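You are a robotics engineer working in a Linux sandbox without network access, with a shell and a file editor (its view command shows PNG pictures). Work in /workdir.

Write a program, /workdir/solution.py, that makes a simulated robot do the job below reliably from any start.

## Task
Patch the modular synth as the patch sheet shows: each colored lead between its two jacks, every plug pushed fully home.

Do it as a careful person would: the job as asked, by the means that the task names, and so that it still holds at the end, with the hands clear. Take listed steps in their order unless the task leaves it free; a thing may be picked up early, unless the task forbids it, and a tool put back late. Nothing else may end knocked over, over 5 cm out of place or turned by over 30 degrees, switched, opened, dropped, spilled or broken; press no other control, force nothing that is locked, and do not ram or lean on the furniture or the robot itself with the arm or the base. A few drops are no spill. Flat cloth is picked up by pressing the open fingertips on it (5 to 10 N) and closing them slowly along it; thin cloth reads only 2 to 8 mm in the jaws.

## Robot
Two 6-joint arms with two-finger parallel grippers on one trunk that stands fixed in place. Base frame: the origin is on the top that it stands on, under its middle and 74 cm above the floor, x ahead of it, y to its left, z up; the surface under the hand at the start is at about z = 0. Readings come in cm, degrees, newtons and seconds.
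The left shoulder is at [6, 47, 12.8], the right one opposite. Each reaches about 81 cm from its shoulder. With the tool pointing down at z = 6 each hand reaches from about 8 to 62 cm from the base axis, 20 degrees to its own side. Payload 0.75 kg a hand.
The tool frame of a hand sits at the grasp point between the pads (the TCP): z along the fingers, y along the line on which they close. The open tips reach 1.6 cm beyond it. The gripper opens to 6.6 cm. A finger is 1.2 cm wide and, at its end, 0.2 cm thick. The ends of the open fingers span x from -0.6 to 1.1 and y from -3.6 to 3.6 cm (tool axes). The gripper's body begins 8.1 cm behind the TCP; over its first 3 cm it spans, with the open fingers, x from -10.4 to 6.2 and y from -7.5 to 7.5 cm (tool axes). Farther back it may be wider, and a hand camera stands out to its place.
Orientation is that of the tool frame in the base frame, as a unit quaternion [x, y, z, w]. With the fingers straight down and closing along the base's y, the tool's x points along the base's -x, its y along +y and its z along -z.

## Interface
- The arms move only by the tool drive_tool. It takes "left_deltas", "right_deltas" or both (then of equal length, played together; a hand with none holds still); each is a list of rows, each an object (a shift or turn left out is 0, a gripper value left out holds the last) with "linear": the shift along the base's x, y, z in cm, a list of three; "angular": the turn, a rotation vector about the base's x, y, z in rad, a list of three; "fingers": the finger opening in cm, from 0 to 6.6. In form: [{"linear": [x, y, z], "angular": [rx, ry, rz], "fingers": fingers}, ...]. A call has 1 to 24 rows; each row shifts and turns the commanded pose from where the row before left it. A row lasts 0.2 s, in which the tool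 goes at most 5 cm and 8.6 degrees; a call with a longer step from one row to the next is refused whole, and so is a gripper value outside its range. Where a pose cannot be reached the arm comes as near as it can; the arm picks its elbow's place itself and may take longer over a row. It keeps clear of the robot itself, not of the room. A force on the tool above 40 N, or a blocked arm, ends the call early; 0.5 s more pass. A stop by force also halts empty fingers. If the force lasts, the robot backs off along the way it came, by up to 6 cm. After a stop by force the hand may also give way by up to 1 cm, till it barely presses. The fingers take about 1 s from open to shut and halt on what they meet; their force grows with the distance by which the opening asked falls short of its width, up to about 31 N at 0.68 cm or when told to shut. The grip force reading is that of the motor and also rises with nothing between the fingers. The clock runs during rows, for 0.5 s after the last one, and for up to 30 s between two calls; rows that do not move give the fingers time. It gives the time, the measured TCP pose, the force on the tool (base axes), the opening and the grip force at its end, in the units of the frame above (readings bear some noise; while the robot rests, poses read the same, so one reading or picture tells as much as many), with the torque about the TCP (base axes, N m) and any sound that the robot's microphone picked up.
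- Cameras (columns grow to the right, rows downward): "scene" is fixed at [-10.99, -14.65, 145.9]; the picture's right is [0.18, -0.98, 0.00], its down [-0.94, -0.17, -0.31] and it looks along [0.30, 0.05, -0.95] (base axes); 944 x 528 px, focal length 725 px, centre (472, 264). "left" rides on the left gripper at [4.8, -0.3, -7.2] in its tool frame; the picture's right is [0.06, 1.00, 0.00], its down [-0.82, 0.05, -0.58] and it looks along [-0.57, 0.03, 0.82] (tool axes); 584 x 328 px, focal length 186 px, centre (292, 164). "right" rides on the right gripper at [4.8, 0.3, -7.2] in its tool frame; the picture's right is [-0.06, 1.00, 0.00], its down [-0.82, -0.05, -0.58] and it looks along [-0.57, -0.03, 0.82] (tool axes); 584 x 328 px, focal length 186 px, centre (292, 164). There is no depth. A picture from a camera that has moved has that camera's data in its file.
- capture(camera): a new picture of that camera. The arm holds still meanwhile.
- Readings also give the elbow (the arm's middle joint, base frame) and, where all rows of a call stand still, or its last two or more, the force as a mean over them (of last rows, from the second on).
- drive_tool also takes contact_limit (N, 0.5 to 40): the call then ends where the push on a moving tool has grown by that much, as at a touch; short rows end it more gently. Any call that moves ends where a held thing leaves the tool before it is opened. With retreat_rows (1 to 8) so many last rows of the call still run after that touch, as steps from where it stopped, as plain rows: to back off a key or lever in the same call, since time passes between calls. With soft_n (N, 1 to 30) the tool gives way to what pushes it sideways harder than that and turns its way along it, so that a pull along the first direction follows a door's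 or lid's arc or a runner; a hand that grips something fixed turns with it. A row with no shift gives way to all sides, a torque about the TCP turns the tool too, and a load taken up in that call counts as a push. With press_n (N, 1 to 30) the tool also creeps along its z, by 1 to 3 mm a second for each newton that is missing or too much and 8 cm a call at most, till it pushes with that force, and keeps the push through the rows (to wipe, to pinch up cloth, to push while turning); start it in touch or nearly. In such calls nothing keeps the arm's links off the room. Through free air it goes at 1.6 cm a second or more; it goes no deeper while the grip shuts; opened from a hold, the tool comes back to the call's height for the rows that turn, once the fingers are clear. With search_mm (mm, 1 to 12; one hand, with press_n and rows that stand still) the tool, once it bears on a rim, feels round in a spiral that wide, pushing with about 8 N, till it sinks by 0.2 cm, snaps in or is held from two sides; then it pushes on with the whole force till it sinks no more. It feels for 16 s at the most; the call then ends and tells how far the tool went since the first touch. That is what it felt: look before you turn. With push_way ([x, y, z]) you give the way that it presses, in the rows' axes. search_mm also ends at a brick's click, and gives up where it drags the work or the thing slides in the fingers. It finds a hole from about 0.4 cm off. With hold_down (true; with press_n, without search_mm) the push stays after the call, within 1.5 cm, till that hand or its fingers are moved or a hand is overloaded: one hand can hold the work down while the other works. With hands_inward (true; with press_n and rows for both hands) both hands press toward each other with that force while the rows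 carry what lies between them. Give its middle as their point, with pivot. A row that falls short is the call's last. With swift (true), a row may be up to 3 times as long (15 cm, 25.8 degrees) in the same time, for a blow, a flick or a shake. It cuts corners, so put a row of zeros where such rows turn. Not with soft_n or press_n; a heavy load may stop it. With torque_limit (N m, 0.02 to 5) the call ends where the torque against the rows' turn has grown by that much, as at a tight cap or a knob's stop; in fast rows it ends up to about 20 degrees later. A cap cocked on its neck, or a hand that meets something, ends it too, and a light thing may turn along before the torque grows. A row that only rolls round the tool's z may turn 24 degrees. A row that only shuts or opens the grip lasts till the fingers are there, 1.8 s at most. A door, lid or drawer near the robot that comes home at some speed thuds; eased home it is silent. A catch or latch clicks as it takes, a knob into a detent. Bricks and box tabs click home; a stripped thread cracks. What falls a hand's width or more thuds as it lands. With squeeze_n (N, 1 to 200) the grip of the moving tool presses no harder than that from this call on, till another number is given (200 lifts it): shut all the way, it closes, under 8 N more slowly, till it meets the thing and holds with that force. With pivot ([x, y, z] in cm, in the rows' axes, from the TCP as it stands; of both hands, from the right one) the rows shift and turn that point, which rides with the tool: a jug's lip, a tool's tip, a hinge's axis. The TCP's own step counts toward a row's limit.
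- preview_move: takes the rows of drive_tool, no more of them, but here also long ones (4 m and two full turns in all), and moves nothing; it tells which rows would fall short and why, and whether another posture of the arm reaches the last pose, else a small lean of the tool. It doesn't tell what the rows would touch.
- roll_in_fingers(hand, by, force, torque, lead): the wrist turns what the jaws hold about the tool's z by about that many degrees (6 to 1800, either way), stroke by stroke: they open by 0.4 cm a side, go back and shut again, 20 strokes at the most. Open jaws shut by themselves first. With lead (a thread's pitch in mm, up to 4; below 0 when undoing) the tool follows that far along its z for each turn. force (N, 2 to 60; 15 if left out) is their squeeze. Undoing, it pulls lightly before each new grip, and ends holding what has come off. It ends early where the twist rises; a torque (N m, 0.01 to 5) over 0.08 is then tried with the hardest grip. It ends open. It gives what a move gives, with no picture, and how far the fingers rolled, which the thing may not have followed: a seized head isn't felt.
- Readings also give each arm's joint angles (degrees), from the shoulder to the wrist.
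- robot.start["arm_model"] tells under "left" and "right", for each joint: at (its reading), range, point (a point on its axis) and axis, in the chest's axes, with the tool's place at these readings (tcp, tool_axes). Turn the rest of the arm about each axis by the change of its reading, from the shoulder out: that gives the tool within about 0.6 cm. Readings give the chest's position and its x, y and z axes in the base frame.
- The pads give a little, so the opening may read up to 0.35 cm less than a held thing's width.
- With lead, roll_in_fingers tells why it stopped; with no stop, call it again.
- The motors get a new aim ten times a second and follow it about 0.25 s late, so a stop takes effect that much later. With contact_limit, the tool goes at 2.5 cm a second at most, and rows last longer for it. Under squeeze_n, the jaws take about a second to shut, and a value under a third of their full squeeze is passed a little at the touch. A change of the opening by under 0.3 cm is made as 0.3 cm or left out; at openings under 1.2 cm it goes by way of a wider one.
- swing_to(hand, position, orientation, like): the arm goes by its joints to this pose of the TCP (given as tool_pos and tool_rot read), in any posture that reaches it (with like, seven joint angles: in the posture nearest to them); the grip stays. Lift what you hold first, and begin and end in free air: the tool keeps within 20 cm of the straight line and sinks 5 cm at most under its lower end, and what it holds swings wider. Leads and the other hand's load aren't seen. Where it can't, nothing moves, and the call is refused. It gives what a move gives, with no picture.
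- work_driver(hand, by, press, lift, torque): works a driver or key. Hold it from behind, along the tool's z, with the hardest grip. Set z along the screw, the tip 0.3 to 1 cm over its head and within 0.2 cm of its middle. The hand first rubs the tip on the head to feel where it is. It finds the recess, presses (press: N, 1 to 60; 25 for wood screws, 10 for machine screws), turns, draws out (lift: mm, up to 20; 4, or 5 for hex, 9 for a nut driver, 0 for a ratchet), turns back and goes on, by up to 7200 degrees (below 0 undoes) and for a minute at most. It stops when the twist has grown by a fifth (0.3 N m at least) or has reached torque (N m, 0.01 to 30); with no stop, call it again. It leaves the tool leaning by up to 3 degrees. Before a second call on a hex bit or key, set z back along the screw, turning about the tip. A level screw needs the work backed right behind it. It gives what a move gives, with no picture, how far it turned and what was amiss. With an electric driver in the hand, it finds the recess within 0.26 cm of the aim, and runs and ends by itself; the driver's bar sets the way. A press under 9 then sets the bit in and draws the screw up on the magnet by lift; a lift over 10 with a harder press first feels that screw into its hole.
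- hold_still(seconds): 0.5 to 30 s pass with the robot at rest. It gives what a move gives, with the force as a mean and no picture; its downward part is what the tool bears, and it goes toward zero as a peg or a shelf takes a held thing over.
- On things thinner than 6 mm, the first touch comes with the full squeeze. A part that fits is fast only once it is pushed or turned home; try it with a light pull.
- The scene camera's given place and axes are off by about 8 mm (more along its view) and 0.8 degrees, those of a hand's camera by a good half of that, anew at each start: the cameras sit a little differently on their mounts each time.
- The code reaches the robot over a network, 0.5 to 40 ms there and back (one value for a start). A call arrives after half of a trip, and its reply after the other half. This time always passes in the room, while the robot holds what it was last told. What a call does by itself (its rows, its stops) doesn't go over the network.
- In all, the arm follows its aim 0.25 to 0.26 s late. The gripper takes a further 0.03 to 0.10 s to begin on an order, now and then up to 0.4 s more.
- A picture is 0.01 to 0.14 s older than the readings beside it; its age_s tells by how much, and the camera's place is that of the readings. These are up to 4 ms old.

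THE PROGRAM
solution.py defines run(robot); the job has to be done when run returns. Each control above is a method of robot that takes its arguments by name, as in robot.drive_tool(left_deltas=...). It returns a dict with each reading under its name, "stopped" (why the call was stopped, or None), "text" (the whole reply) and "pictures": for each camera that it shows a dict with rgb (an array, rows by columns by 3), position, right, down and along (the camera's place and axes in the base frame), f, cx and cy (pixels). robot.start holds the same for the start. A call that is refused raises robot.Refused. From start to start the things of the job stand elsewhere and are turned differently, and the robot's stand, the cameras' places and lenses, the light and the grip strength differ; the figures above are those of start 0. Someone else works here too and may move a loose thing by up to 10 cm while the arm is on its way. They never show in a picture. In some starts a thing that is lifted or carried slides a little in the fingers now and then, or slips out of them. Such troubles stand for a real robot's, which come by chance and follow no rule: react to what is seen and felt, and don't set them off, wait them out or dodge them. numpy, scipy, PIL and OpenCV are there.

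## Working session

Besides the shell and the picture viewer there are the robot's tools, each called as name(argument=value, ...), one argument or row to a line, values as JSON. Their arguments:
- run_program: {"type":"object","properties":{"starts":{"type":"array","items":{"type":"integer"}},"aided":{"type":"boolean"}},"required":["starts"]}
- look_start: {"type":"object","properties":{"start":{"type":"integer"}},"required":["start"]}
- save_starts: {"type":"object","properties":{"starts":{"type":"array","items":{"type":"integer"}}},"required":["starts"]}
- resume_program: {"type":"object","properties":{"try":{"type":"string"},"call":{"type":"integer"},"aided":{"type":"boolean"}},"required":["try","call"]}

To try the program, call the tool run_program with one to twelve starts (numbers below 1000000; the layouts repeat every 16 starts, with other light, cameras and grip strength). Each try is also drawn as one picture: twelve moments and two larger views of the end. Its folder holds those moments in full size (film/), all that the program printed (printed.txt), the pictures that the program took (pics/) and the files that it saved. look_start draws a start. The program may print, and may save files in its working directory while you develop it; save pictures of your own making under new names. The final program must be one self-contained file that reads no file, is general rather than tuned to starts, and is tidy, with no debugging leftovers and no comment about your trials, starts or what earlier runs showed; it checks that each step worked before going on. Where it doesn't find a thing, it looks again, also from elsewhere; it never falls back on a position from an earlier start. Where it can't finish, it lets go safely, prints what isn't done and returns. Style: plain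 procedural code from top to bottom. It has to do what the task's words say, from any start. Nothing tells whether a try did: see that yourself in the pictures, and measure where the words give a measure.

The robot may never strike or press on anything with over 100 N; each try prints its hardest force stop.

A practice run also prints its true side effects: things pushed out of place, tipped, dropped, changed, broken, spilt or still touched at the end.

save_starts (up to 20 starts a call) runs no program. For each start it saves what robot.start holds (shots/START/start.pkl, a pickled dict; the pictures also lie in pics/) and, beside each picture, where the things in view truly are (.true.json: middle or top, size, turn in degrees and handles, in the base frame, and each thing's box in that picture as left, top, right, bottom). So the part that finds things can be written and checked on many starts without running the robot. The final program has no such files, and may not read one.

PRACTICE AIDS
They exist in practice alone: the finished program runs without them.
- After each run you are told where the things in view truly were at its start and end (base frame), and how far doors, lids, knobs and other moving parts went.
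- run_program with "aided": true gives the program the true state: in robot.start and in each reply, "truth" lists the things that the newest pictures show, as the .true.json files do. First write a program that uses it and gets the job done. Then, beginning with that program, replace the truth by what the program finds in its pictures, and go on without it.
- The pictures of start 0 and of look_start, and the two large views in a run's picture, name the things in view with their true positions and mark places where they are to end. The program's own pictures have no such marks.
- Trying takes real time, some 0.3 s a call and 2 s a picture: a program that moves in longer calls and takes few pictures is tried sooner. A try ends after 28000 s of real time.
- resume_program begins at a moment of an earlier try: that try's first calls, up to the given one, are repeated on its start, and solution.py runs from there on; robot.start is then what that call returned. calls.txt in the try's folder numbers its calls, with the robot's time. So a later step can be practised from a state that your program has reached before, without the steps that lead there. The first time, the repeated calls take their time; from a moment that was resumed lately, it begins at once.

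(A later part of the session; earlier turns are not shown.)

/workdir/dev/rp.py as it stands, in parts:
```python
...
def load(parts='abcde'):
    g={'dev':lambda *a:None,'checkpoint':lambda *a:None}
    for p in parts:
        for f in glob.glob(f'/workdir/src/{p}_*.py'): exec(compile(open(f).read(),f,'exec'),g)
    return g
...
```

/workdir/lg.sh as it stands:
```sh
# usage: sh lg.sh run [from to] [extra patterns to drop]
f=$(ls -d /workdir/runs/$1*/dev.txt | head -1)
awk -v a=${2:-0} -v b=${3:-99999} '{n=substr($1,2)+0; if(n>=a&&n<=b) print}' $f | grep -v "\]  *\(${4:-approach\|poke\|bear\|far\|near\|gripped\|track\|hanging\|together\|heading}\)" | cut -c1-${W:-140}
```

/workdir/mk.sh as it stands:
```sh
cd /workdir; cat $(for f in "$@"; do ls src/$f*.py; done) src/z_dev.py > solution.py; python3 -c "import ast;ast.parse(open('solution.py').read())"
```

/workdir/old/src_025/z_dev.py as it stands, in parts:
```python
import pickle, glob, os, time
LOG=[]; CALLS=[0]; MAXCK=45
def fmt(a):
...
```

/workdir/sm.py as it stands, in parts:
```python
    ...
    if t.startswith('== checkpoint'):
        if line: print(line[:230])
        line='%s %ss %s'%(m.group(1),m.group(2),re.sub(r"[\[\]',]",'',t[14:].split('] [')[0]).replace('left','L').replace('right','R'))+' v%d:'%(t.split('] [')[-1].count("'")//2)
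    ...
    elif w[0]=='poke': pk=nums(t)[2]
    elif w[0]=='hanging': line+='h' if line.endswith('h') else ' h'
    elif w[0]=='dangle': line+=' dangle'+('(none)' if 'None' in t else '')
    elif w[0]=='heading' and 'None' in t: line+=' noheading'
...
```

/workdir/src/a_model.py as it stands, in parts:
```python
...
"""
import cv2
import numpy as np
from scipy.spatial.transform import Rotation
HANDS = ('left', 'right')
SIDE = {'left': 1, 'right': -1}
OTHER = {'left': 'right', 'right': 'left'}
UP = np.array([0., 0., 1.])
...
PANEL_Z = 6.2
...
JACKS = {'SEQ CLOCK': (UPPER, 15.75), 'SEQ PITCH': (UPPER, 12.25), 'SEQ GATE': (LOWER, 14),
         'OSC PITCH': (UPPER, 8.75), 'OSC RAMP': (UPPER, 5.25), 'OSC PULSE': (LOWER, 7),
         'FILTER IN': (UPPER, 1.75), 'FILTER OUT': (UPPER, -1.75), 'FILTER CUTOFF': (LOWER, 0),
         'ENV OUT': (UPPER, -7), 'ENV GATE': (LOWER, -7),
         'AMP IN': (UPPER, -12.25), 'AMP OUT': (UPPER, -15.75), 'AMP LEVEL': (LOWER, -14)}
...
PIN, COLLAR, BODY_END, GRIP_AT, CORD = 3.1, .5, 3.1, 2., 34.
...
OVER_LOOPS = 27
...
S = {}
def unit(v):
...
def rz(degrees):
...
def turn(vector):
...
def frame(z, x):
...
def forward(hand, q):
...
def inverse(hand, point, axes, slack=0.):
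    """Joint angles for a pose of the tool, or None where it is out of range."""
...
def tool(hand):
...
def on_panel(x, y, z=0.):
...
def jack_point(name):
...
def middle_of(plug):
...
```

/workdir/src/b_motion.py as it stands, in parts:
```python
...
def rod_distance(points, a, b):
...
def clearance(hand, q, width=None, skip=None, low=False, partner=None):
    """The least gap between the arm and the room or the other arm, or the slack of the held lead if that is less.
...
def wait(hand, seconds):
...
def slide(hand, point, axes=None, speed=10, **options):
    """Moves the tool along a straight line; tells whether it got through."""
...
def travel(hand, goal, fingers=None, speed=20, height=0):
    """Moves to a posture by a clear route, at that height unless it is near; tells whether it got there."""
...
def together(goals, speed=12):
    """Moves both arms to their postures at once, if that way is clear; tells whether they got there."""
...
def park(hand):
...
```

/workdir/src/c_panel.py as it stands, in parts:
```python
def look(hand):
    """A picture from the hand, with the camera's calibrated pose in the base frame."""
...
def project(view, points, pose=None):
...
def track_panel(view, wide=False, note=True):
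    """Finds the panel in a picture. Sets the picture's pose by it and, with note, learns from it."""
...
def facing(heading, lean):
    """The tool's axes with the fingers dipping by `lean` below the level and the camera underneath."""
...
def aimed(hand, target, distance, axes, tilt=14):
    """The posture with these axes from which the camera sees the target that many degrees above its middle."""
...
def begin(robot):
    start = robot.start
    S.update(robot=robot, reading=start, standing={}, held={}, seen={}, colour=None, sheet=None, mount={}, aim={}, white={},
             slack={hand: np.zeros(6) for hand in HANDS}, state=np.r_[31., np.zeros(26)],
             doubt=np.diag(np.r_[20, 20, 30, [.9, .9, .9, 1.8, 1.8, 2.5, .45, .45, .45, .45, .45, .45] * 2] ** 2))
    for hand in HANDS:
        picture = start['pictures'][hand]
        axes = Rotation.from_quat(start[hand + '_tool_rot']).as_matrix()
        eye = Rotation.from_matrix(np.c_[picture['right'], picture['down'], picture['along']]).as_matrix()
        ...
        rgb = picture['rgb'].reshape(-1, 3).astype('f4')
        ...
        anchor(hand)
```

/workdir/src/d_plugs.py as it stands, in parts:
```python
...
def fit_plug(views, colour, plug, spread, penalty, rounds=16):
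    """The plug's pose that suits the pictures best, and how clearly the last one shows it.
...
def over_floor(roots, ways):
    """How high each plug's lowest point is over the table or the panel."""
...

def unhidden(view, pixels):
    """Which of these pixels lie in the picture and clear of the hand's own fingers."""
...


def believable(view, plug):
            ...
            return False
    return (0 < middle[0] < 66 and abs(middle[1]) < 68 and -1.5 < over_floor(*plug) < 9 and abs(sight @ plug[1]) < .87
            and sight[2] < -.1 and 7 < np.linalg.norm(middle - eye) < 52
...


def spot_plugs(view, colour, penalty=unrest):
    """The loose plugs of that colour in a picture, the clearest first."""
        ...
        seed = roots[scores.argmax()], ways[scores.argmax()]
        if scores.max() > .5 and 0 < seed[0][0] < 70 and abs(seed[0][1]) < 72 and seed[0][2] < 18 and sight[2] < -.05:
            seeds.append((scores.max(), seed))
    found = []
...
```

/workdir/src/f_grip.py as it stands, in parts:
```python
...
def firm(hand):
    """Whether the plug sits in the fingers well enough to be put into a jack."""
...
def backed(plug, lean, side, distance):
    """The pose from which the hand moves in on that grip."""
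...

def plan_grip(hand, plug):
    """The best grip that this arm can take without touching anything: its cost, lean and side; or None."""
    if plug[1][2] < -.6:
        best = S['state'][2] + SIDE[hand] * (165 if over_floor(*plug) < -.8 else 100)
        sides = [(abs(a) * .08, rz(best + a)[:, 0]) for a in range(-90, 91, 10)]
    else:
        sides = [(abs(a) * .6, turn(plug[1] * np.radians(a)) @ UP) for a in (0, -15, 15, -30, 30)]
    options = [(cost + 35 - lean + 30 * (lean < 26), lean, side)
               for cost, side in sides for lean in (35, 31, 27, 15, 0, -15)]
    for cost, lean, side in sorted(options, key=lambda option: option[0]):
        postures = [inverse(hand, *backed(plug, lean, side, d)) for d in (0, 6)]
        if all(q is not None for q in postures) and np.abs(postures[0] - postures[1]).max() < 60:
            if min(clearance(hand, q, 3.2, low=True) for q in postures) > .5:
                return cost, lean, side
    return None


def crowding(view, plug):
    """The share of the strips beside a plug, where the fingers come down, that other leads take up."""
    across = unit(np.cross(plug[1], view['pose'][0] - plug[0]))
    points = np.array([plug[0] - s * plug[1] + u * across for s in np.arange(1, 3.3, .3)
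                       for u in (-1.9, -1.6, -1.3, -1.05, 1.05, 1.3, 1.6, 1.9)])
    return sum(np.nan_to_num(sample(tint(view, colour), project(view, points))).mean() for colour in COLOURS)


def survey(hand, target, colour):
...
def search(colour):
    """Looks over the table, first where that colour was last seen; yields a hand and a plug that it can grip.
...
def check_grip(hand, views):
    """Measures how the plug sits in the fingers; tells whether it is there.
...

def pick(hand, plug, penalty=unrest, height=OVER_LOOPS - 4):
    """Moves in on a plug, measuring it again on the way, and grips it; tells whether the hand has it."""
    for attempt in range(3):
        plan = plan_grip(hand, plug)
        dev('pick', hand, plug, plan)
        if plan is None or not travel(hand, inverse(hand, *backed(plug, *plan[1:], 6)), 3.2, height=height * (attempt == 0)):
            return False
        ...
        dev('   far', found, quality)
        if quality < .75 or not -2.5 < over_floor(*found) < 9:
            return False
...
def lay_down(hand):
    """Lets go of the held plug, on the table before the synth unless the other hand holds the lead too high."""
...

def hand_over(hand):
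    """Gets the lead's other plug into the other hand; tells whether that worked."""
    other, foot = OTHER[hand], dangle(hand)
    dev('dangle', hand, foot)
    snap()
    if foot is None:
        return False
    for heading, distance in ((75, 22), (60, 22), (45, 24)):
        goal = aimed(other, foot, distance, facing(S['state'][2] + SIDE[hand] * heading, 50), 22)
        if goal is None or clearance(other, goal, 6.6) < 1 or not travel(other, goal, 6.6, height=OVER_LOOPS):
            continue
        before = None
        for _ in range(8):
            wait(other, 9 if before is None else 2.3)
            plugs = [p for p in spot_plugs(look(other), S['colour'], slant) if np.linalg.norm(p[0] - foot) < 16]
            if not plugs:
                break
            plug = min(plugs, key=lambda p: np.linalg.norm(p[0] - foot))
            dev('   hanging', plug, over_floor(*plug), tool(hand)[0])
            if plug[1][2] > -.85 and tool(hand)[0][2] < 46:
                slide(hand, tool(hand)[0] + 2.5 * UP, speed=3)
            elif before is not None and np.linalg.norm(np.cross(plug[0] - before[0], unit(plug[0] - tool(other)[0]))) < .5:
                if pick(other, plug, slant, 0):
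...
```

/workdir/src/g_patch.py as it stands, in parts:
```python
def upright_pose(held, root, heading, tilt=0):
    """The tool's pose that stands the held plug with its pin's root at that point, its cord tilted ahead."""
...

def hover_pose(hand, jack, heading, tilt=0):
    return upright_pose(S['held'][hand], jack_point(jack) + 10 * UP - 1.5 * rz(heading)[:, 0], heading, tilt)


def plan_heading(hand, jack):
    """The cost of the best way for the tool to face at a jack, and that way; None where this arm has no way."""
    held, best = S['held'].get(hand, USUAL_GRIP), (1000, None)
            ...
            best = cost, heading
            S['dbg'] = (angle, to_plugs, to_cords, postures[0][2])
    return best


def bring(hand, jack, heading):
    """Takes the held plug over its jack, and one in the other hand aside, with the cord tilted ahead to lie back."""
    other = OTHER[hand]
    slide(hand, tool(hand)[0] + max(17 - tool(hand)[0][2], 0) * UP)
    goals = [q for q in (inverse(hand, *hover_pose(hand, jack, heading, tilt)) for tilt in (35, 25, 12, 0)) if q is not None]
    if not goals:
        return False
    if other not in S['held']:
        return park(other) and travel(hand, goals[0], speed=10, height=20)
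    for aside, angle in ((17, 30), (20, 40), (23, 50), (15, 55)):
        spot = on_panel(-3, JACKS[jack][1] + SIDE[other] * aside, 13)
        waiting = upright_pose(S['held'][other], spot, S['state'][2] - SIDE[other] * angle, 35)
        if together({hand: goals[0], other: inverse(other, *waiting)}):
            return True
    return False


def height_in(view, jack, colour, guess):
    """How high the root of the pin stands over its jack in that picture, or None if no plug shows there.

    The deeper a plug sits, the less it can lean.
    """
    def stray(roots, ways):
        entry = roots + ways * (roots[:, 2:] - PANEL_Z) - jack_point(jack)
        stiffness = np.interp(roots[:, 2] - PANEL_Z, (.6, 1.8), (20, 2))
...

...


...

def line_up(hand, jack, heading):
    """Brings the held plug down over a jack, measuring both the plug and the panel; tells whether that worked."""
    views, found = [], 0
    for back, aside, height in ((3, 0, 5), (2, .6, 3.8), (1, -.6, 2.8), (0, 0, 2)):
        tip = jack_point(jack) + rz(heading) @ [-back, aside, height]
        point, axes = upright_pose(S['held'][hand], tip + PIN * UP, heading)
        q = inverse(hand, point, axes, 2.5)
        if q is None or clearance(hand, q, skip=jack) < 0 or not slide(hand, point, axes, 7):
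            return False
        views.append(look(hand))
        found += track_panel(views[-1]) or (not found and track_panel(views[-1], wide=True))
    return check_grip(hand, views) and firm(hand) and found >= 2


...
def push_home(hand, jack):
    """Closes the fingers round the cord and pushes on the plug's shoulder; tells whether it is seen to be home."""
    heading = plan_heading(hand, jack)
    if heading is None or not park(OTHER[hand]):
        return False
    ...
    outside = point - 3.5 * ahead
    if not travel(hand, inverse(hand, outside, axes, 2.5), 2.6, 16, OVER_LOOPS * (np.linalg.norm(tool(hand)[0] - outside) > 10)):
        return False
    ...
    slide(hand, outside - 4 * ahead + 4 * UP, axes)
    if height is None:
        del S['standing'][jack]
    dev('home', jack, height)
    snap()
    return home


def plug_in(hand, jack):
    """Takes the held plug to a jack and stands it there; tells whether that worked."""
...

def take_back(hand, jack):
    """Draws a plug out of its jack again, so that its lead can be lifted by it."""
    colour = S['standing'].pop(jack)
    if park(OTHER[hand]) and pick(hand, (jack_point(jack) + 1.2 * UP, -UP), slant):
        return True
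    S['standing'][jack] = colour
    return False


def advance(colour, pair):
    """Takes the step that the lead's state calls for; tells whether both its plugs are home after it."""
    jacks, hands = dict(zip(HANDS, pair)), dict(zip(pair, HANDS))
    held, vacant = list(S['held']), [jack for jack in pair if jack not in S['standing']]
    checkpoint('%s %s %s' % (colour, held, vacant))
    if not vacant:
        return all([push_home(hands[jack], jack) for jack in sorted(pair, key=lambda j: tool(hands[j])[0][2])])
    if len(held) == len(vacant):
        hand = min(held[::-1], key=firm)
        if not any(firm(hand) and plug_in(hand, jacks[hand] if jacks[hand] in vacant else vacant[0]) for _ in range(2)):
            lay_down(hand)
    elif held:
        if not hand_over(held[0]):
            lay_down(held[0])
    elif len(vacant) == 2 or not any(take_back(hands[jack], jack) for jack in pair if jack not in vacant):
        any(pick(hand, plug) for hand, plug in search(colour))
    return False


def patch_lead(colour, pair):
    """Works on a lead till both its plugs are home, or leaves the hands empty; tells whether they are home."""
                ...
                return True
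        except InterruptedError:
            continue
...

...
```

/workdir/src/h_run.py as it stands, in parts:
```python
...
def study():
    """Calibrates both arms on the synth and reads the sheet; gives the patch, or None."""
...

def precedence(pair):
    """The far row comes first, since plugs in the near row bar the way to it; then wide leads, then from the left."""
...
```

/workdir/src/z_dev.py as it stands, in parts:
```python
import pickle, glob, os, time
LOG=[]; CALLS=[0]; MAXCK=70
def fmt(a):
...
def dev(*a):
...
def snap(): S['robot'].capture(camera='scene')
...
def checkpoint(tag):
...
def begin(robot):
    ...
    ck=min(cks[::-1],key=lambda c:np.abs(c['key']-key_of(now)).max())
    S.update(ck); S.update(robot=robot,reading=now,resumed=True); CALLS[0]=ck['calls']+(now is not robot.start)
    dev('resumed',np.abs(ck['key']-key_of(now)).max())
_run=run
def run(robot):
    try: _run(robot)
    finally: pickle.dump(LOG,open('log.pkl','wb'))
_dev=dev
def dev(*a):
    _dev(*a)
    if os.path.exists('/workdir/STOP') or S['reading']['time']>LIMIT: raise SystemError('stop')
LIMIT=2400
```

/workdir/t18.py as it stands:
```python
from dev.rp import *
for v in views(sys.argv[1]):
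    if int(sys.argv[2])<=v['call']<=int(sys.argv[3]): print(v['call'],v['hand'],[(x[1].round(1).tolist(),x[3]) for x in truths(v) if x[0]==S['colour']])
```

```bash
cd /workdir && cat > ed.py <<'E'
def sub(f,a,b,n=1):
    f='/workdir/src/'+f+'.py'
    s=open(f).read(); assert s.count(a)>=1,(f,a); assert n!=1 or s.count(a)==1,(f,a,s.count(a)); open(f,'w').write(s.replace(a,b))
def put(f,name,text):
    """replace the top-level function `name` by text"""
    import re
    f='/workdir/src/'+f+'.py'
    s=open(f).read(); a=s.index('def '+name+'(')
    m=re.search(r'\n\n\n(?=\S)',s[a:]); b=a+m.start()+1 if m else len(s)
    text=text.strip('\n')
    s=s[:a]+text+'\n'+s[b:] if text else (s[:a]+s[b+2:] if m else s[:a].rstrip('\n')+'\n')
    open(f,'w').write(s)
E
python3 - <<'E'
from ed import *
put('f_grip','plan_grip','''
def plan_grip(hand, plug):
    """The best grip that this arm can take without touching anything: its cost, lean and side; or None.

    A lying plug is taken from above, a hanging one from along the lane, one in a jack from before the synth.
    A grip with too little lean serves only to lift the lead.
    """
    gap, options = over_floor(*plug), []
    if abs(plug[1][2]) < .6 and gap < 2.5:
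        best, angles, weight = UP, range(-30, 31, 15), .6
    else:
        heading = S['state'][2] - 15 * SIDE[hand] if gap < -.8 else -100 * SIDE[hand]
        best, angles, weight = -rz(heading)[:, 0], range(-180, 180, 10), .08
    for angle in angles:
        side = turn(plug[1] * np.radians(angle)) @ frame(plug[1], best)[:, 0]
        for lean in (35, 31, 27) if S['held'] else (35, 31, 27, 15, 0, -15):
            postures = [inverse(hand, *backed(plug, lean, side, d)) for d in (0, 6)]
            if all(q is not None for q in postures) and np.abs(postures[0] - postures[1]).max() < 60:
                cost = weight * abs(angle) + 35 - lean + 30 * (lean < 26) + .3 * max(20 - postures[0][4], 0)
                options.append((cost, lean, side, postures))
    for cost, lean, side, postures in sorted(options, key=lambda option: option[0]):
        if min(clearance(hand, q, 3.2, low=True) for q in postures) > .35:
            return cost, lean, side
    return None
''')
sub('f_grip',"def pick(hand, plug, penalty=unrest, height=OVER_LOOPS - 4):","def pick(hand, plug, penalty=unrest):")
sub('f_grip',"3.2, height=height * (attempt == 0)):","3.2, height=height):")
sub('f_grip','''    for attempt in range(3):
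        plan = plan_grip(hand, plug)
''','''    height = 0 if S['held'] else OVER_LOOPS - 4
    for attempt in range(3):
        plan = plan_grip(hand, plug)
''')
sub('f_grip',"not -2.5 < over_floor(*found) < 9","not -PIN - .5 < over_floor(*found) < 16")
put('f_grip','dangle','''
def watch(hand, foot):
    """The plug that hangs near that place, seen from the side once it has stopped swinging; or None."""
    for shift in ([0, 0, 0], [4, 0, 4], [-4, 0, 1]):
        goal = aimed(hand, foot + shift, 26, facing(-97 * SIDE[hand], 38), 20)
        if goal is None or clearance(hand, goal, 6.6) < 1 or not travel(hand, goal, 6.6, height=OVER_LOOPS):
            continue
        before = None
        for _ in range(8):
            wait(hand, 7 if before is None else 2.3)
            view = look(hand)
            plugs = [p for p in spot_plugs(view, S['colour'], slant) if np.linalg.norm(p[0] - foot) < 16]
            if not plugs:
                dev('   nothing hangs')
                break
            plug = min(plugs, key=lambda p: np.linalg.norm(p[0] - foot))
            dev('   hanging', plug, over_floor(*plug), tool(OTHER[hand])[0])
            if before is not None and np.linalg.norm(np.cross(plug[0] - before, unit(plug[0] - view['pose'][0]))) < .45:
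                return plug
            before = plug[0]
    return None
''')
put('f_grip','hand_over','''
def hand_over(hand):
    """Lifts the lead till its other plug hangs over the lane before the synth, where the other hand takes it.

    Tells whether that worked.
    """
    other, side = OTHER[hand], SIDE[hand]
    foot, drop = np.array([13, side * 18, 10.]), np.array([5.5, 0, -34.])
    if not park(other):
        return False
    for attempt, heading in enumerate(-side * np.array([85, 85, 85, 45, 45, 115, 115])):
        goal = inverse(hand, foot - rz(heading) @ drop, facing(heading, 65), 2.5)
        dev('dangle', hand, heading, drop, goal)
        if travel(hand, goal, speed=5 if attempt else 14, height=42):
            snap()
            plug = watch(other, foot)
            if plug is not None:
                drop = np.clip(rz(-heading) @ (middle_of(plug) - tool(hand)[0]), [-8, -10, -36], [16, 10, -26])
                if over_floor(*plug) > 1 and pick(other, plug, slant):
                    return True
    return False
''')
sub('d_plugs',"-1.5 < over_floor(*plug) < 9","-1.5 < over_floor(*plug) < 16")
sub('d_plugs',"seed[0][2] < 18","seed[0][2] < 22")
sub('d_plugs','''def unhidden(''','''def seated(jack):
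    """A penalty for poses in which a plug's pin is not in that jack; the deeper it sits, the less it can lean."""
    def stray(roots, ways):
        entry = roots + ways * (roots[:, 2:] - PANEL_Z) - jack_point(jack)
        stiffness = np.interp(roots[:, 2] - PANEL_Z, (.6, 1.8), (20, 2))
        return .5 * np.sum(entry[:, :2] ** 2, axis=1) + stiffness * np.sum(ways[:, :2] ** 2, axis=1)

    return stray


def unhidden(''')
G='g_patch'
put(G,'height_in','''
def height_in(view, jack, colour, guess):
    """How high the root of the pin stands over its jack in that picture, or None if no plug shows there."""
    plug, quality = fit_plug([view], colour, (jack_point(jack) + guess * UP, -UP), (.5, .2, .05), seated(jack), 12)
    dev('   stands', jack, plug[0] - jack_point(jack), plug[1], quality)
    return plug[0][2] - PANEL_Z if quality > .6 else None
''')
put(G,'hover_pose','''
def tilted(hand, root, heading, tilt):
    """The posture that holds the plug there with its cord tilted ahead by as much of `tilt` as the arm allows."""
    postures = (inverse(hand, *upright_pose(S['held'][hand], root, heading, tilt * share), 2.5 * (share == 0))
                for share in (1, .7, .35, 0))
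    return next((q for q in postures if q is not None), None)
''')
sub(G,"            S['dbg'] = (angle, to_plugs, to_cords, postures[0][2])\n","")
sub(G,"and that way; None where this arm has no way.","and that way (None where this arm has none).")
put(G,'bring','''
def bring(hand, jack, heading):
    """Takes the held plug over its jack, and one in the other hand aside, with the cord tilted ahead to lie back."""
    other = OTHER[hand]
    for holder in list(S['held']):
        if tool(holder)[0][2] < 16:
            slide(holder, tool(holder)[0] * [1, 1, 0] + 17 * UP)
    goal = tilted(hand, jack_point(jack) + rz(heading) @ [-1.5, 0, 10], heading, 35)
    if other not in S['held']:
        return park(other) and travel(hand, goal, speed=10, height=20)
    for aside, angle in ((17, 30), (20, 40), (23, 50), (15, 55)):
        spot = on_panel(-3, JACKS[jack][1] + SIDE[other] * aside, 13)
        if together({hand: goal, other: tilted(other, spot, S['state'][2] - SIDE[other] * angle, 35)}):
            return True
    return False
''')
put(G,'line_up','''
def line_up(hand, jack, heading):
    """Brings the held plug down over a jack, measuring both the plug and the panel; tells whether that worked."""
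    views, found = [], False
    for back, aside, height, tilt in ((3, 0, 5, 22), (2, .6, 3.8, 14), (1, -.6, 2.8, 7), (0, 0, 2, 0)):
        q = tilted(hand, jack_point(jack) + rz(heading) @ [-back, aside, height + PIN], heading, tilt)
        if q is None or clearance(hand, q, skip=jack) < 0 or not slide(hand, *forward(hand, q), 7):
            dev('!! line_up blocked', q)
            return False
        views.append(look(hand))
        found |= track_panel(views[-1]) or (not found and track_panel(views[-1], wide=True))
    return check_grip(hand, views) and firm(hand) and found
''')
sub(G,'''    heading = plan_heading(hand, jack)
    if heading is None or not park''','''    heading = plan_heading(hand, jack)[1]
    if heading is None or not park''')
sub(G,'''    heading = plan_heading(hand, jack)
    if heading is None or not bring''','''    heading = plan_heading(hand, jack)[1]
    dev('heading', hand, jack, heading)
    if heading is None or not bring''')
sub(G,"2.6, 16, OVER_LOOPS * (np.linalg.norm(tool(hand)[0] - outside) > 10)):","2.6, 16, OVER_LOOPS):")
sub(G,'''    if height is None:
        del S['standing'][jack]
''','''    if height is None:
        del S['standing'][jack]
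    S['home'][jack] = home
''')
put(G,'take_back','''
def take_back(hand, jack):
    """Draws a plug out of its jack again, so that its lead can be lifted by it; tells whether that worked."""
    colour = S['standing'].pop(jack)
    if park(OTHER[hand]) and pick(hand, (jack_point(jack) + 1.2 * UP, -UP), seated(jack)):
        return True
    S['standing'][jack] = colour
    return False
''')
put(G,'advance','''
def advance(colour, pair):
    """Takes the step that the lead's state calls for; tells whether both its plugs are home after it."""
    jacks, hands = dict(zip(HANDS, pair)), dict(zip(pair, HANDS))
    held, vacant = list(S['held']), [jack for jack in pair if jack not in S['standing']]
    loose = [jack for jack in pair if jack not in vacant and not S['home'].get(jack)]
    checkpoint('%s %s %s' % (colour, held, vacant))
    if not vacant:
        return all(push_home(hands[jack], jack) for jack in sorted(loose, key=lambda j: tool(hands[j])[0][2]))
    if len(held) == len(vacant):
        hand = min(held, key=firm)
        if not any(firm(hand) and plug_in(hand, jacks[hand] if jacks[hand] in vacant else vacant[0]) for _ in range(2)):
            lay_down(hand)
    elif held:
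        if not hand_over(held[0]):
            lay_down(held[0])
    elif not any(take_back(hands[jack], jack) for jack in loose):
        any(pick(hand, plug) for hand, plug in search(colour))
    return False
''')
sub(G,"except InterruptedError:","except (InterruptedError, S['robot'].Refused):",2)
sub('c_panel',"standing={}, held={},","standing={}, home={}, held={},")
H='h_run'
put(H,'inspect','''
def in_sight(view, jack):
    """Whether the plug in that jack is near the camera and neither behind a finger nor behind another plug."""
    eye, points = view['pose'][0], jack_point(jack) + np.outer([.2, 1.5, 3], UP)
    others = np.array([jack_point(j) + z * UP for j in S['standing'] if j != jack for z in (1, 2, 3)]).reshape(-1, 3)
    return (np.linalg.norm(points[1] - eye) < 25 and unhidden(view, project(view, points)).all()
            and all(np.all(rod_distance(others, eye, point) > 1.3) for point in points))


def inspect():
    """Looks along the panel from before the synth, and unmarks the plugs that are seen not to be home any more."""
    heights = {jack: [] for jack in S['standing']}
    for hand, y in (('left', 13), ('left', 7), ('left', 1), ('right', -2), ('right', -8), ('right', -13)):
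        goals = [aimed(hand, on_panel(-3, y, 1), 20, facing(S['state'][2] - SIDE[hand] * aside, 52), 18)
                 for aside in (10, 25, 40, 55)]
        if park(OTHER[hand]) and any(q is not None and clearance(hand, q, 6.6) > 2
                                     and travel(hand, q, 6.6, height=OVER_LOOPS) for q in goals):
            view = look(hand)
            if track_panel(view, note=False):
                for jack in heights:
                    if in_sight(view, jack):
                        heights[jack].append(height_in(view, jack, S['standing'][jack], .3))
    dev('inspected', heights)
    for jack, seen in heights.items():
        if len(seen) > 1 and all(height is None or height > .35 for height in seen):
            S['home'][jack] = False
''')
put(H,'precedence','''
def plan_order(patch):
    """An order of the leads in which no plug bars the way to a later one; else the far row and wide leads first."""
    def precedence(colour):
        (x0, y0), (x1, y1) = (JACKS[jack] for jack in patch[colour])
        return -x0 - x1, y1 - y0, -y0

    @functools.lru_cache(None)
    def trouble(colour, patched):
        S['standing'] = {jack: c for c in patched for jack in patch[c]}
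        return sum(max(plan_heading(hand, jack)[0] - 17, 0) for hand, jack in zip(HANDS, patch[colour]))

    order = min(itertools.permutations(sorted(patch, key=precedence)),
                key=lambda order: sum(trouble(colour, frozenset(order[:k + 1])) for k, colour in enumerate(order)))
    S['standing'] = {}
    dev('order', order)
    return order
''')
put(H,'run','''
def run(robot):
    begin(robot)
    patch = S['patch'] = S.get('patch') or study()
    if patch is None:
        print('Not done: the synth or its patch sheet could not be made out, so no lead is patched.')
        patch = {}
    undone = order = S['order'] = S.get('order') or plan_order(patch)
    for _ in range(3):
        if undone:
            for colour in undone:
                patch_lead(colour, patch[colour])
            checkpoint('inspect')
            inspect()
            undone = [colour for colour in order if not all(S['home'].get(jack) for jack in patch[colour])]
    for hand in HANDS:
        park(hand)
    for colour in undone:
        print('Not done: the %s lead is not seen to be home in %s and %s.' % (colour, *patch[colour]))
    snap()
''')
sub('a_model',"import cv2\n","import functools\nimport itertools\n\nimport cv2\n")
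sub('z_dev',"    S.update(ck);","    ck.setdefault('home',{j:True for j,c in ck['standing'].items() if c in ck.get('done',[])})\n    S.update(ck);")
sub('z_dev',"MAXCK=70","MAXCK=45")
sub('z_dev',"LIMIT=2400","LIMIT=1900")
E
sh mk.sh a_ b_ c_ d_ e_ f_ g_ h_ && python3 t30.py 026_start4 | head -40
```

```text
104 r AMP IN True root true-jack [0.16 0.01 3.6 ] true-est [ 0.2  -0.04  0.  ] seen-kin tip [-0.03  0.04 -0.01] tilt est 0 true 0 MISS
123 r AMP IN True root true-jack [-0.02  0.14  3.5 ] true-est [ 0.12  0.04 -0.02] seen-kin tip [ 0.    0.03 -0.03] tilt est 0 true 1 
152 l FILTER OUT True root true-jack [-0.19  0.    3.5 ] true-est [-0.03  0.03  0.01] seen-kin tip [-0.02  0.05 -0.04] tilt est 0 true 1 
279 r OSC PITCH True root true-jack [ 0.1  -0.19  3.6 ] true-est [ 0.22  0.01 -0.04] seen-kin tip [ 0.06 -0.    0.04] tilt est 0 true 3 
309 l SEQ PITCH True root true-jack [-0.15 -0.06  3.5 ] true-est [-0.05  0.02 -0.06] seen-kin tip [0.01 0.03 0.  ] tilt est 0 true 0 MISS
332 l SEQ PITCH True root true-jack [-0.05 -0.02  3.5 ] true-est [ 0.06  0.03 -0.06] seen-kin tip [0.01 0.   0.01] tilt est 0 true 2 MISS
350 l SEQ PITCH True root true-jack [-0.24 -0.09  3.5 ] true-est [ 0.05 -0.05 -0.  ] seen-kin tip [ 0.01 -0.    0.03] tilt est 0 true 1 MISS
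546 l SEQ PITCH True root true-jack [-0.27  0.01  3.5 ] true-est [-0.13 -0.04  0.02] seen-kin tip [ 0.01 -0.01  0.02] tilt est 0 true 1 
589 r OSC PITCH True root true-jack [-0.08 -0.08  3.3 ] true-est [ 0.15  0.01 -0.08] seen-kin tip [0.04 0.06 0.01] tilt est 0 true 1 
933 r FILTER IN True root true-jack [ 0.27 -0.08  3.  ] true-est [ 0.26  0.1  -0.25] seen-kin tip [ 0.05 -0.09  0.04] tilt est 0 true 2 
974 r FILTER IN True root true-jack [ 0.17 -0.06  2.9 ] true-est [ 0.44  0.02 -0.25] seen-kin tip [0.   0.02 0.05] tilt est 0 true 2 
1340 r AMP LEVEL True root true-jack [ 0.05 -0.05  3.4 ] true-est [ 0.22 -0.1  -0.03] seen-kin tip [-0.03  0.01  0.  ] tilt est 0 true 1 
1370 l ENV OUT True root true-jack [-0.01 -0.01  3.3 ] true-est [ 0.16  0.05 -0.07] seen-kin tip [ 0.01  0.05 -0.04] tilt est 0 true 1 
1480 l SEQ GATE True root true-jack [-0.32  0.03  3.5 ] true-est [-0.22 -0.01 -0.03] seen-kin tip [0.02 0.   0.01] tilt est 0 true 2 
1509 r ENV GATE True root true-jack [-0.13  0.01  3.5 ] true-est [ 0.01  0.01 -0.  ] seen-kin tip [-0.    0.06  0.01] tilt est 0 true 2 MISS
1534 r ENV GATE True root true-jack [-0.22  0.04  3.4 ] true-est [-0.03 -0.    0.04] seen-kin tip [0.03 0.03 0.  ] tilt est 0 true 2 MISS
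1551 r ENV GATE True root true-jack [-0.35 -0.03  3.5 ] true-est [ 0.03 -0.06 -0.04] seen-kin tip [-0.05  0.06  0.01] tilt est 0 true 2 MISS
1570 r ENV GATE True root true-jack [ 0.07 -0.04  3.4 ] true-est [-0.01  0.01 -0.03] seen-kin tip [-0.01  0.06  0.05] tilt est 0 true 2 
```

run_program(
  starts=[2,15],
  aided=true,
)

```text
start 2: the program crashed; ended at 1902 s after 1325 calls; force stops 0; side effects: none; picture: runs/027_start2/film.png
truly, at the start (base frame, cm): yellow patch lead middle [39.9, 25.9, 0.4]; yellow plug middle [37.8, 38.7, 0.7], turned -180.0 degrees; yellow plug middle [41.9, 38.7, 0.7], turned -180.0 degrees; green patch lead middle [36.3, -54.1, 0.6]; green plug middle [23.3, -53.2, 0.7], turned -103.0 degrees; green plug middle [24.2, -49.0, 0.7], turned -107.0 degrees; red patch lead middle [37.1, -37.3, 0.6]; red plug middle [24.4, -40.0, 0.7], turned -88.0 degrees; red plug middle [24.2, -35.6, 0.7], turned -92.0 degrees; blue patch lead middle [15.7, 29.7, 0.6]; blue plug middle [21.6, 41.3, 0.7], turned 143.0 degrees; blue plug middle [25.1, 38.7, 0.7], turned 139.0 degrees; orange patch lead middle [44.6, 28.6, 0.8]; orange plug middle [47.3, 41.4, 0.7], turned 157.0 degrees; orange plug middle [51.2, 39.8, 0.7], turned 155.0 degrees; modular synth middle [31.7, -10.1, 3.8], turned -88.0 degrees
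truly, at the end (base frame, cm): yellow patch lead middle [36.2, -1.4, 14.6]; yellow plug middle [30.2, -1.4, 6.3], turned -41.0 degrees; yellow plug middle [30.1, 2.1, 6.3], turned -49.0 degrees; green patch lead middle [36.3, -54.1, 0.6]; green plug middle [23.3, -53.2, 0.7], turned -103.0 degrees; green plug middle [24.2, -49.0, 0.7], turned -107.0 degrees; red patch lead middle [37.1, -37.3, 0.6]; red plug middle [24.4, -40.0, 0.7], turned -88.0 degrees; red plug middle [24.2, -35.6, 0.7], turned -92.0 degrees; blue patch lead middle [15.7, 29.7, 0.6]; blue plug middle [21.6, 41.3, 0.7], turned 143.0 degrees; blue plug middle [25.1, 38.7, 0.7], turned 139.0 degrees; orange patch lead middle [31.0, -19.9, 8.9]; orange plug middle [26.4, -24.3, 6.3], turned -50.0 degrees; orange plug middle [27.4, -15.3, 6.9], turned -37.0 degrees; modular synth middle [31.7, -10.1, 3.8], turned -88.0 degrees
Traceback (most recent call last):
  File "solution.py", line 1564, in run
    try: _run(robot)
         ~~~~^^^^^^^
  File "solution.py", line 1511, in run
    patch_lead(colour, patch[colour])
    ~~~~~~~~~~^^^^^^^^^^^^^^^^^^^^^^^
  File "solution.py", line 1423, in patch_lead
    if S['reading']['time'] < PATIENCE and advance(colour, pair):
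                                           ~~~~~~~^^^^^^^^^^^^^^
  File "solution.py", line 1414, in advance
    any(pick(hand, plug) for hand, plug in search(colour))
    ~~~^^^^^^^^^^^^^^^^^^^^^^^^^^^^^^^^^^^^^^^^^^^^^^^^^^^
  File "solution.py", line 1414, in <genexpr>
    any(pick(hand, plug) for hand, plug in search(colour))
                                           ~~~~~~^^^^^^^^
  File "solution.py", line 1055, in search
    dev('search', colour, viewer, target, [(c, h, p[0]) for c, h, p in options])
    ~~~^^^^^^^^^^^^^^^^^^^^^^^^^^^^^^^^^^^^^^^^^^^^^^^^^^^^^^^^^^^^^^^^^^^^^^^^^
  File "solution.py", line 1569, in dev
    if os.path.exists('/workdir/STOP') or S['reading']['time']>LIMIT: raise SystemError('stop')
                                                                      ^^^^^^^^^^^^^^^^^^^^^^^^^
SystemError: stop

start 15: the program crashed; ended at 1901 s after 1289 calls; force stops 0; side effects: modular yellow lead b is still touched; picture: runs/027_start15/film.png
truly, at the start (base frame, cm): yellow patch lead middle [40.2, 25.9, 0.6]; yellow plug middle [38.0, 38.7, 0.7], turned 180.0 degrees; yellow plug middle [42.4, 38.8, 0.7], turned 176.0 degrees; green patch lead middle [36.8, -51.1, 0.6]; green plug middle [23.8, -53.0, 0.7], turned -91.0 degrees; green plug middle [24.0, -49.0, 0.7], turned -92.0 degrees; red patch lead middle [35.5, -44.2, 0.4]; red plug middle [23.2, -39.9, 0.7], turned -120.0 degrees; red plug middle [25.5, -35.8, 0.7], turned -126.0 degrees; blue patch lead middle [27.1, 26.1, 0.6]; blue plug middle [28.5, 39.1, 0.7], turned 165.0 degrees; blue plug middle [32.7, 38.0, 0.7], turned 160.0 degrees; orange patch lead middle [50.4, 27.2, 0.6]; orange plug middle [47.1, 39.8, 0.7], turned -175.0 degrees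; orange plug middle [51.5, 40.2, 0.7], turned -179.0 degrees; modular synth middle [31.5, -11.5, 3.8], turned -76.0 degrees
truly, at the end (base frame, cm): yellow patch lead middle [14.0, 18.0, 30.9]; yellow plug middle [12.6, 16.9, 9.1], turned 61.0 degrees; yellow plug middle [12.5, 24.2, 41.4], turned -153.0 degrees; green patch lead middle [36.8, -51.3, 0.8]; green plug middle [23.8, -53.2, 0.7], turned -91.0 degrees; green plug middle [23.9, -49.2, 0.7], turned -92.0 degrees; red patch lead middle [35.4, -6.9, 15.0]; red plug middle [29.9, -10.1, 6.3], turned -30.0 degrees; red plug middle [29.1, -6.7, 6.3], turned -43.0 degrees; blue patch lead middle [37.8, -18.2, 15.5]; blue plug middle [33.4, -23.7, 6.3], turned -45.0 degrees; blue plug middle [30.8, -13.5, 6.3], turned -75.0 degrees; orange patch lead middle [22.9, 17.4, 2.1]; orange plug middle [12.1, 23.4, 0.7], turned 65.0 degrees; orange plug middle [20.2, 25.3, 0.7], turned -36.0 degrees; modular synth middle [31.5, -11.5, 3.8], turned -76.0 degrees
truly, parts that move: yellow mailer tuck flap turns from 90 (shut) to 0 (open) degrees: -0 at the start, -0 to -0 on the way, -0 at the end
Traceback (most recent call last):
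  File "solution.py", line 1564, in run
    try: _run(robot)
         ~~~~^^^^^^^
  File "solution.py", line 1511, in run
    patch_lead(colour, patch[colour])
    ~~~~~~~~~~^^^^^^^^^^^^^^^^^^^^^^^
  File "solution.py", line 1423, in patch_lead
    if S['reading']['time'] < PATIENCE and advance(colour, pair):
                                           ~~~~~~~^^^^^^^^^^^^^^
  File "solution.py", line 1411, in advance
    if not hand_over(held[0]):
           ~~~~~~~~~^^^^^^^^^
  File "solution.py", line 1186, in hand_over
    if over_floor(*plug) > 1 and pick(other, plug, slant):
                                 ~~~~^^^^^^^^^^^^^^^^^^^^
  File "solution.py", line 1106, in pick
    dev('   near', found, quality)
    ~~~^^^^^^^^^^^^^^^^^^^^^^^^^^^
  File "solution.py", line 1569, in dev
    if os.path.exists('/workdir/STOP') or S['reading']['time']>LIMIT: raise SystemError('stop')
                                                                      ^^^^^^^^^^^^^^^^^^^^^^^^^
SystemError: stop
```

```bash
cd /workdir && sed -i "s/    elif w\[0\]=='hanging'/    elif w[0]=='nothing': line+=' 0'\n    elif w[0]=='hanging'/; s/line+=' dangle'/line+=' D'/; s/line\[:230\]/line[:330]/g" sm.py; python3 sm.py 027_start2; python3 sm.py 027_start15
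```

```text
34 48s yellow  v2: srchL2 pickL [L 36]
49 80s yellow L v2: D hh pickR LOST RIGHT
65 111s yellow L v2: D hh pickR pickR LOST RIGHT
84 146s yellow L v2: D hh pickR pickR LOST RIGHT
108 185s yellow L v2: D hh pickR pickR LOST RIGHT
132 224s yellow L v2: D hh pickR pickR pickR LOST RIGHT
159 265s yellow L v2: D hh pickR pickR LOST RIGHT
184 306s yellow L v2: D hh pickR LOST RIGHT
202 339s yellow L v2: D hh pickR LOST RIGHT
221 373s yellow L v2: D hh pickR pickR LOST RIGHT
245 412s yellow L v2: D hhh pickR pickR pickR LOST RIGHT
273 456s yellow L v2: D hh pickR LOST RIGHT
292 490s yellow L v2: D hh pickR pickR pickR [R 38]
322 534s yellow L R v2: [L 34] IN
365 579s yellow R v1: <left-tool> LOST RIGHT
369 587s yellow  v1: pickL [L 35]
381 603s yellow L v2: D hh pickR pickR pickR LOST RIGHT
404 642s yellow L v2: D hh pickR pickR [R 35]
430 682s yellow L R v2: [L 36] IN
458 712s yellow R v1: [R 28] IN
492 750s yellow  v0: home:0.09 home:0.03
528 792s orange  v2: srchL2 pickL [L 37]
543 813s orange L v2: D hhh pickR LOST RIGHT
562 848s orange L v2: D hh pickR [R 34]
583 882s orange L R v2: [L 36] miss [L 33] IN
667 968s orange R v1: [R 28] IN
693 999s orange  v0: home:0.08 home:None
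718 1030s orange  v1: srchL0 srchL0 srchL0 srchL0 srchR0 srchL0 srchR1 pickR far!0.69 srchR0 srchL0 srchL0 srchL0 srchR0 srchR2 pickR pickR pickR srchL0 srchR0 srchR0 srchR0
810 1170s orange  v1: srchR0 srchR0 srchR0 srchR2 pickR pickR(none) srchR0 srchL0 srchR0 srchR0 srchL0 srchR1 pickR far!0.55 srchL0 srchR0 srchL0 srchL0 srchL0 srchL0 srchL0
891 1292s orange  v1: srchR0 srchR0 srchR0 srchR0 srchR2 pickR pickR [R 26]
925 1335s orange R v1: [R 32 z1.0 q0.7] IN
951 1362s orange  v0: home:None
957 1375s orange  v1: srchR0 srchR0 srchR0 srchR1 pickR pickR(none) srchR0 srchL0 srchR0 srchR0 srchL0 srchR1 pickR far!0.00 srchL0 srchR0 srchL0 srchL0 srchL0 srchL0 srchL0
1043 1497s orange  v1: srchR0 srchR0 srchR0 srchR0 srchR1 pickR pickR(none) srchR0 srchR0 srchL0 srchR0 srchL0 srchR0 srchL0 srchL0 srchL0 srchL0 srchL0 srchL0
1121 1611s orange  v1: srchR0 srchR0 srchR0 srchR0 srchR0 srchL0 srchR0 srchR1 pickR pickR(none) srchL0 srchL0 srchR1 pickR far!0.04 srchR0 srchL0 srchL0 srchL0 srchL0 srchL0
1201 1730s orange  v1: srchR0 srchR0 srchR0 srchR0 srchR0 srchR0 srchR1 pickR far!0.39 srchL0 srchR0 srchL0 srchR0 srchL0 srchL0 srchL0 srchL0 srchL0 srchL0
1277 1838s orange  v1: srchR0 srchR1 pickR far!0.48 srchR0 srchR2 pickR LOST RIGHT
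1303 1875s orange  v1: srchR0 srchR1 pickR far!0.00 srchR0 srchR0 srchR0
32 43s orange  v2: srchL0 srchL0 srchR0 srchR0 srchL2 pickL [L 32]
65 96s orange L v2: D hhh pickR pickR LOST RIGHT
89 136s orange L v2: D hh pickR pickR pickR LOST RIGHT
114 176s orange L v2: D hh pickR pickR pickR LOST RIGHT
140 216s orange L v2: D hh pickR pickR pickR LOST RIGHT
173 261s orange L v2: D hh pickR pickR LOST RIGHT
198 300s orange L v2: D hh pickR pickR LOST RIGHT
222 340s orange L v2: D hh pickR pickR LOST RIGHT
247 379s orange L v2: D hh pickR LOST RIGHT
264 412s orange L v2: D hh pickR pickR LOST RIGHT
288 451s orange L v2: D hhhh pickR pickR pickR LOST RIGHT
320 500s orange L v2: D hh pickR far!0.65 D hhhh D hhh pickR pickR pickR [R 36]
377 587s orange L R v2: [L 29] IN
426 638s orange R v1: [R 31] <left-tool> miss LOST RIGHT
451 666s orange  v1: pickL [L 35]
466 686s orange L v2: D hh pickR pickR pickR LOST RIGHT
486 720s orange L v2: D hh pickR LOST RIGHT
505 754s orange L v2: D hh pickR pickR LOST RIGHT
526 789s orange L v2: D hh pickR pickR pickR LOST RIGHT
552 831s orange L v2: D hhh pickR pickR LOST RIGHT
573 867s orange L v2: D hh pickR pickR pickR D hh pickR pickR pickR LOST RIGHT
620 938s orange L v2: D hh pickR LOST RIGHT
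638 972s orange L v2: D hh pickR pickR pickR LOST RIGHT
663 1012s orange L v2: D hh pickR pickR pickR D hhh pickR LOST RIGHT LAYL <heard: thud>
712 1088s blue  v2: srchL2 pickL [L 34]
728 1110s blue L v2: D hh pickR pickR LOST RIGHT
746 1141s blue L v2: D hh pickR [R 37]
767 1176s blue L R v2: [L 32] IN
815 1227s blue R v1: [R 31] IN
847 1262s blue  v0: home:0.07 home:0.06
886 1307s red  v2: srchL0 srchL1 pickL far!0.00 srchL0 srchL0 srchL0 srchL0 srchL0 srchR0 srchL0 srchR2 pickR [R 35]
944 1397s red R v2: D hhhhhh pickL [L 37]
971 1443s red R L v2: [R 32] IN
1003 1477s red L v1: [L 31] IN
1052 1528s red  v0: home:0.09 home:0.06
1086 1567s yellow  v2: srchL2 pickL [L 33]
1102 1587s yellow L v2: D hhhh pickR pickR LOST RIGHT
1130 1631s yellow L v2: D hh pickR LOST RIGHT
1147 1663s yellow L v2: D hh pickR LOST RIGHT
1164 1695s yellow L v2: D hh pickR pickR LOST RIGHT
1187 1732s yellow L v2: D hh pickR pickR LOST RIGHT
1207 1766s yellow L v2: D hh pickR pickR pickR D hh pickR pickR pickR LOST RIGHT
1254 1838s yellow L v2: D hh pickR pickR LOST RIGHT
1274 1873s yellow L v2: D hh pickR
```

```bash
cd /workdir && sh lg.sh 027_start2 49 110 track | cut -c1-170; python3 t18.py 027_start2 49 110 | cut -c1-200 | grep -i yellow | head -30; python3 sel.py 4 .75 027_start2:53-84
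```

```text
[49 80s]    in hand left [0.05 0.03 1.1 ] 36.36 -0.00 1.00 1.22
[49 80s] == checkpoint yellow ['left'] ['SEQ PITCH', 'OSC PITCH']
[49 80s] dangle left -85 [  5.5   0.  -34. ] [ 69.05 -23.9   73.5    6.94 106.13 -12.58]
[55 98s]    hanging ([15.   10.31 12.43] [ 0.03 -0.39 -0.92]) 9.48 [12.82 23.57 44.73]
[57 101s]    hanging ([14.87 14.86 11.12] [ 0.01  0.13 -0.99]) 7.94 [12.82 23.57 44.73]
[57 101s] pick right ([14.87 14.86 11.12] [ 0.01  0.13 -0.99]) (0.00 35 [ 0.18 -0.98 -0.12])
[59 104s]    far ([14.87 16.14 10.21] [-0.02  0.19 -0.98]) 1.00
[62 107s]    near ([14.77 16.86  9.95] [-0.    0.04 -1.  ]) 0.99
[64 110s]    gripped 0.00
[65 111s] !! lost right 0.00
[65 111s] == checkpoint yellow ['left'] ['SEQ PITCH', 'OSC PITCH']
[67 117s] dangle left -85 [  5.5   0.  -34. ] [ 69.05 -23.9   73.5    6.94 106.13 -12.58]
[73 131s]    hanging ([14.7  14.83 11.27] [ 0.01  0.15 -0.99]) 8.10 [12.47 23.48 44.02]
[75 135s]    hanging ([14.58 14.69 11.27] [-0.05  0.15 -0.99]) 8.10 [12.45 23.53 44.06]
[75 135s] pick right ([14.58 14.69 11.27] [-0.05  0.15 -0.99]) (0.00 35 [ 0.17 -0.97 -0.15])
[77 138s]    far ([14.82 15.67 10.32] [ 0.02 -0.04 -1.  ]) 1.00
[77 138s] pick right ([14.82 15.67 10.32] [ 0.02 -0.04 -1.  ]) (0.00 35 [ 0.17 -0.98  0.04])
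[79 140s]    far ([14.85 16.1  10.72] [-0.01  0.11 -0.99]) 0.99
[81 141s]    near ([14.71 16.96 10.24] [-0.02  0.08 -1.  ]) 0.99
[83 144s]    gripped 0.00
[84 146s] !! lost right 0.00
[84 146s] == checkpoint yellow ['left'] ['SEQ PITCH', 'OSC PITCH']
[86 152s] dangle left -85 [  5.5   0.  -34. ] [ 69.05 -23.9   73.5    6.94 106.13 -12.58]
[92 166s]    hanging ([14.28 15.32 10.39] [ 0.01  0.1  -0.99]) 7.20 [12.58 23.27 43.84]
[94 169s]    hanging ([14.2  14.91 10.64] [-0.03  0.14 -0.99]) 7.47 [12.58 23.27 43.84]
[94 169s] pick right ([14.2  14.91 10.64] [-0.03  0.14 -0.99]) (0.00 35 [ 0.17 -0.98 -0.14])
[96 172s]    far ([14.46 15.31  9.78] [-0.01  0.18 -0.98]) 0.98
[99 175s]    near ([14.17 17.27  9.22] [-0.01  0.11 -0.99]) 0.99
[100 176s] pick right ([14.46 15.31  9.78] [-0.01  0.18 -0.98]) (0.00 35 [ 0.17 -0.97 -0.18])
[102 178s]    far ([14.26 16.78  9.32] [-0.02  0.15 -0.99]) 1.00
[105 180s]    near ([14.26 17.1   9.25] [-0.    0.09 -1.  ]) 1.00
[107 183s]    gripped 0.00
[108 185s] !! lost right 0.00
[108 185s] == checkpoint yellow ['left'] ['SEQ PITCH', 'OSC PITCH']
[110 191s] dangle left -85 [  5.5   0.  -34. ] [ 69.05 -23.9   73.5    6.94 106.13 -12.58]
```

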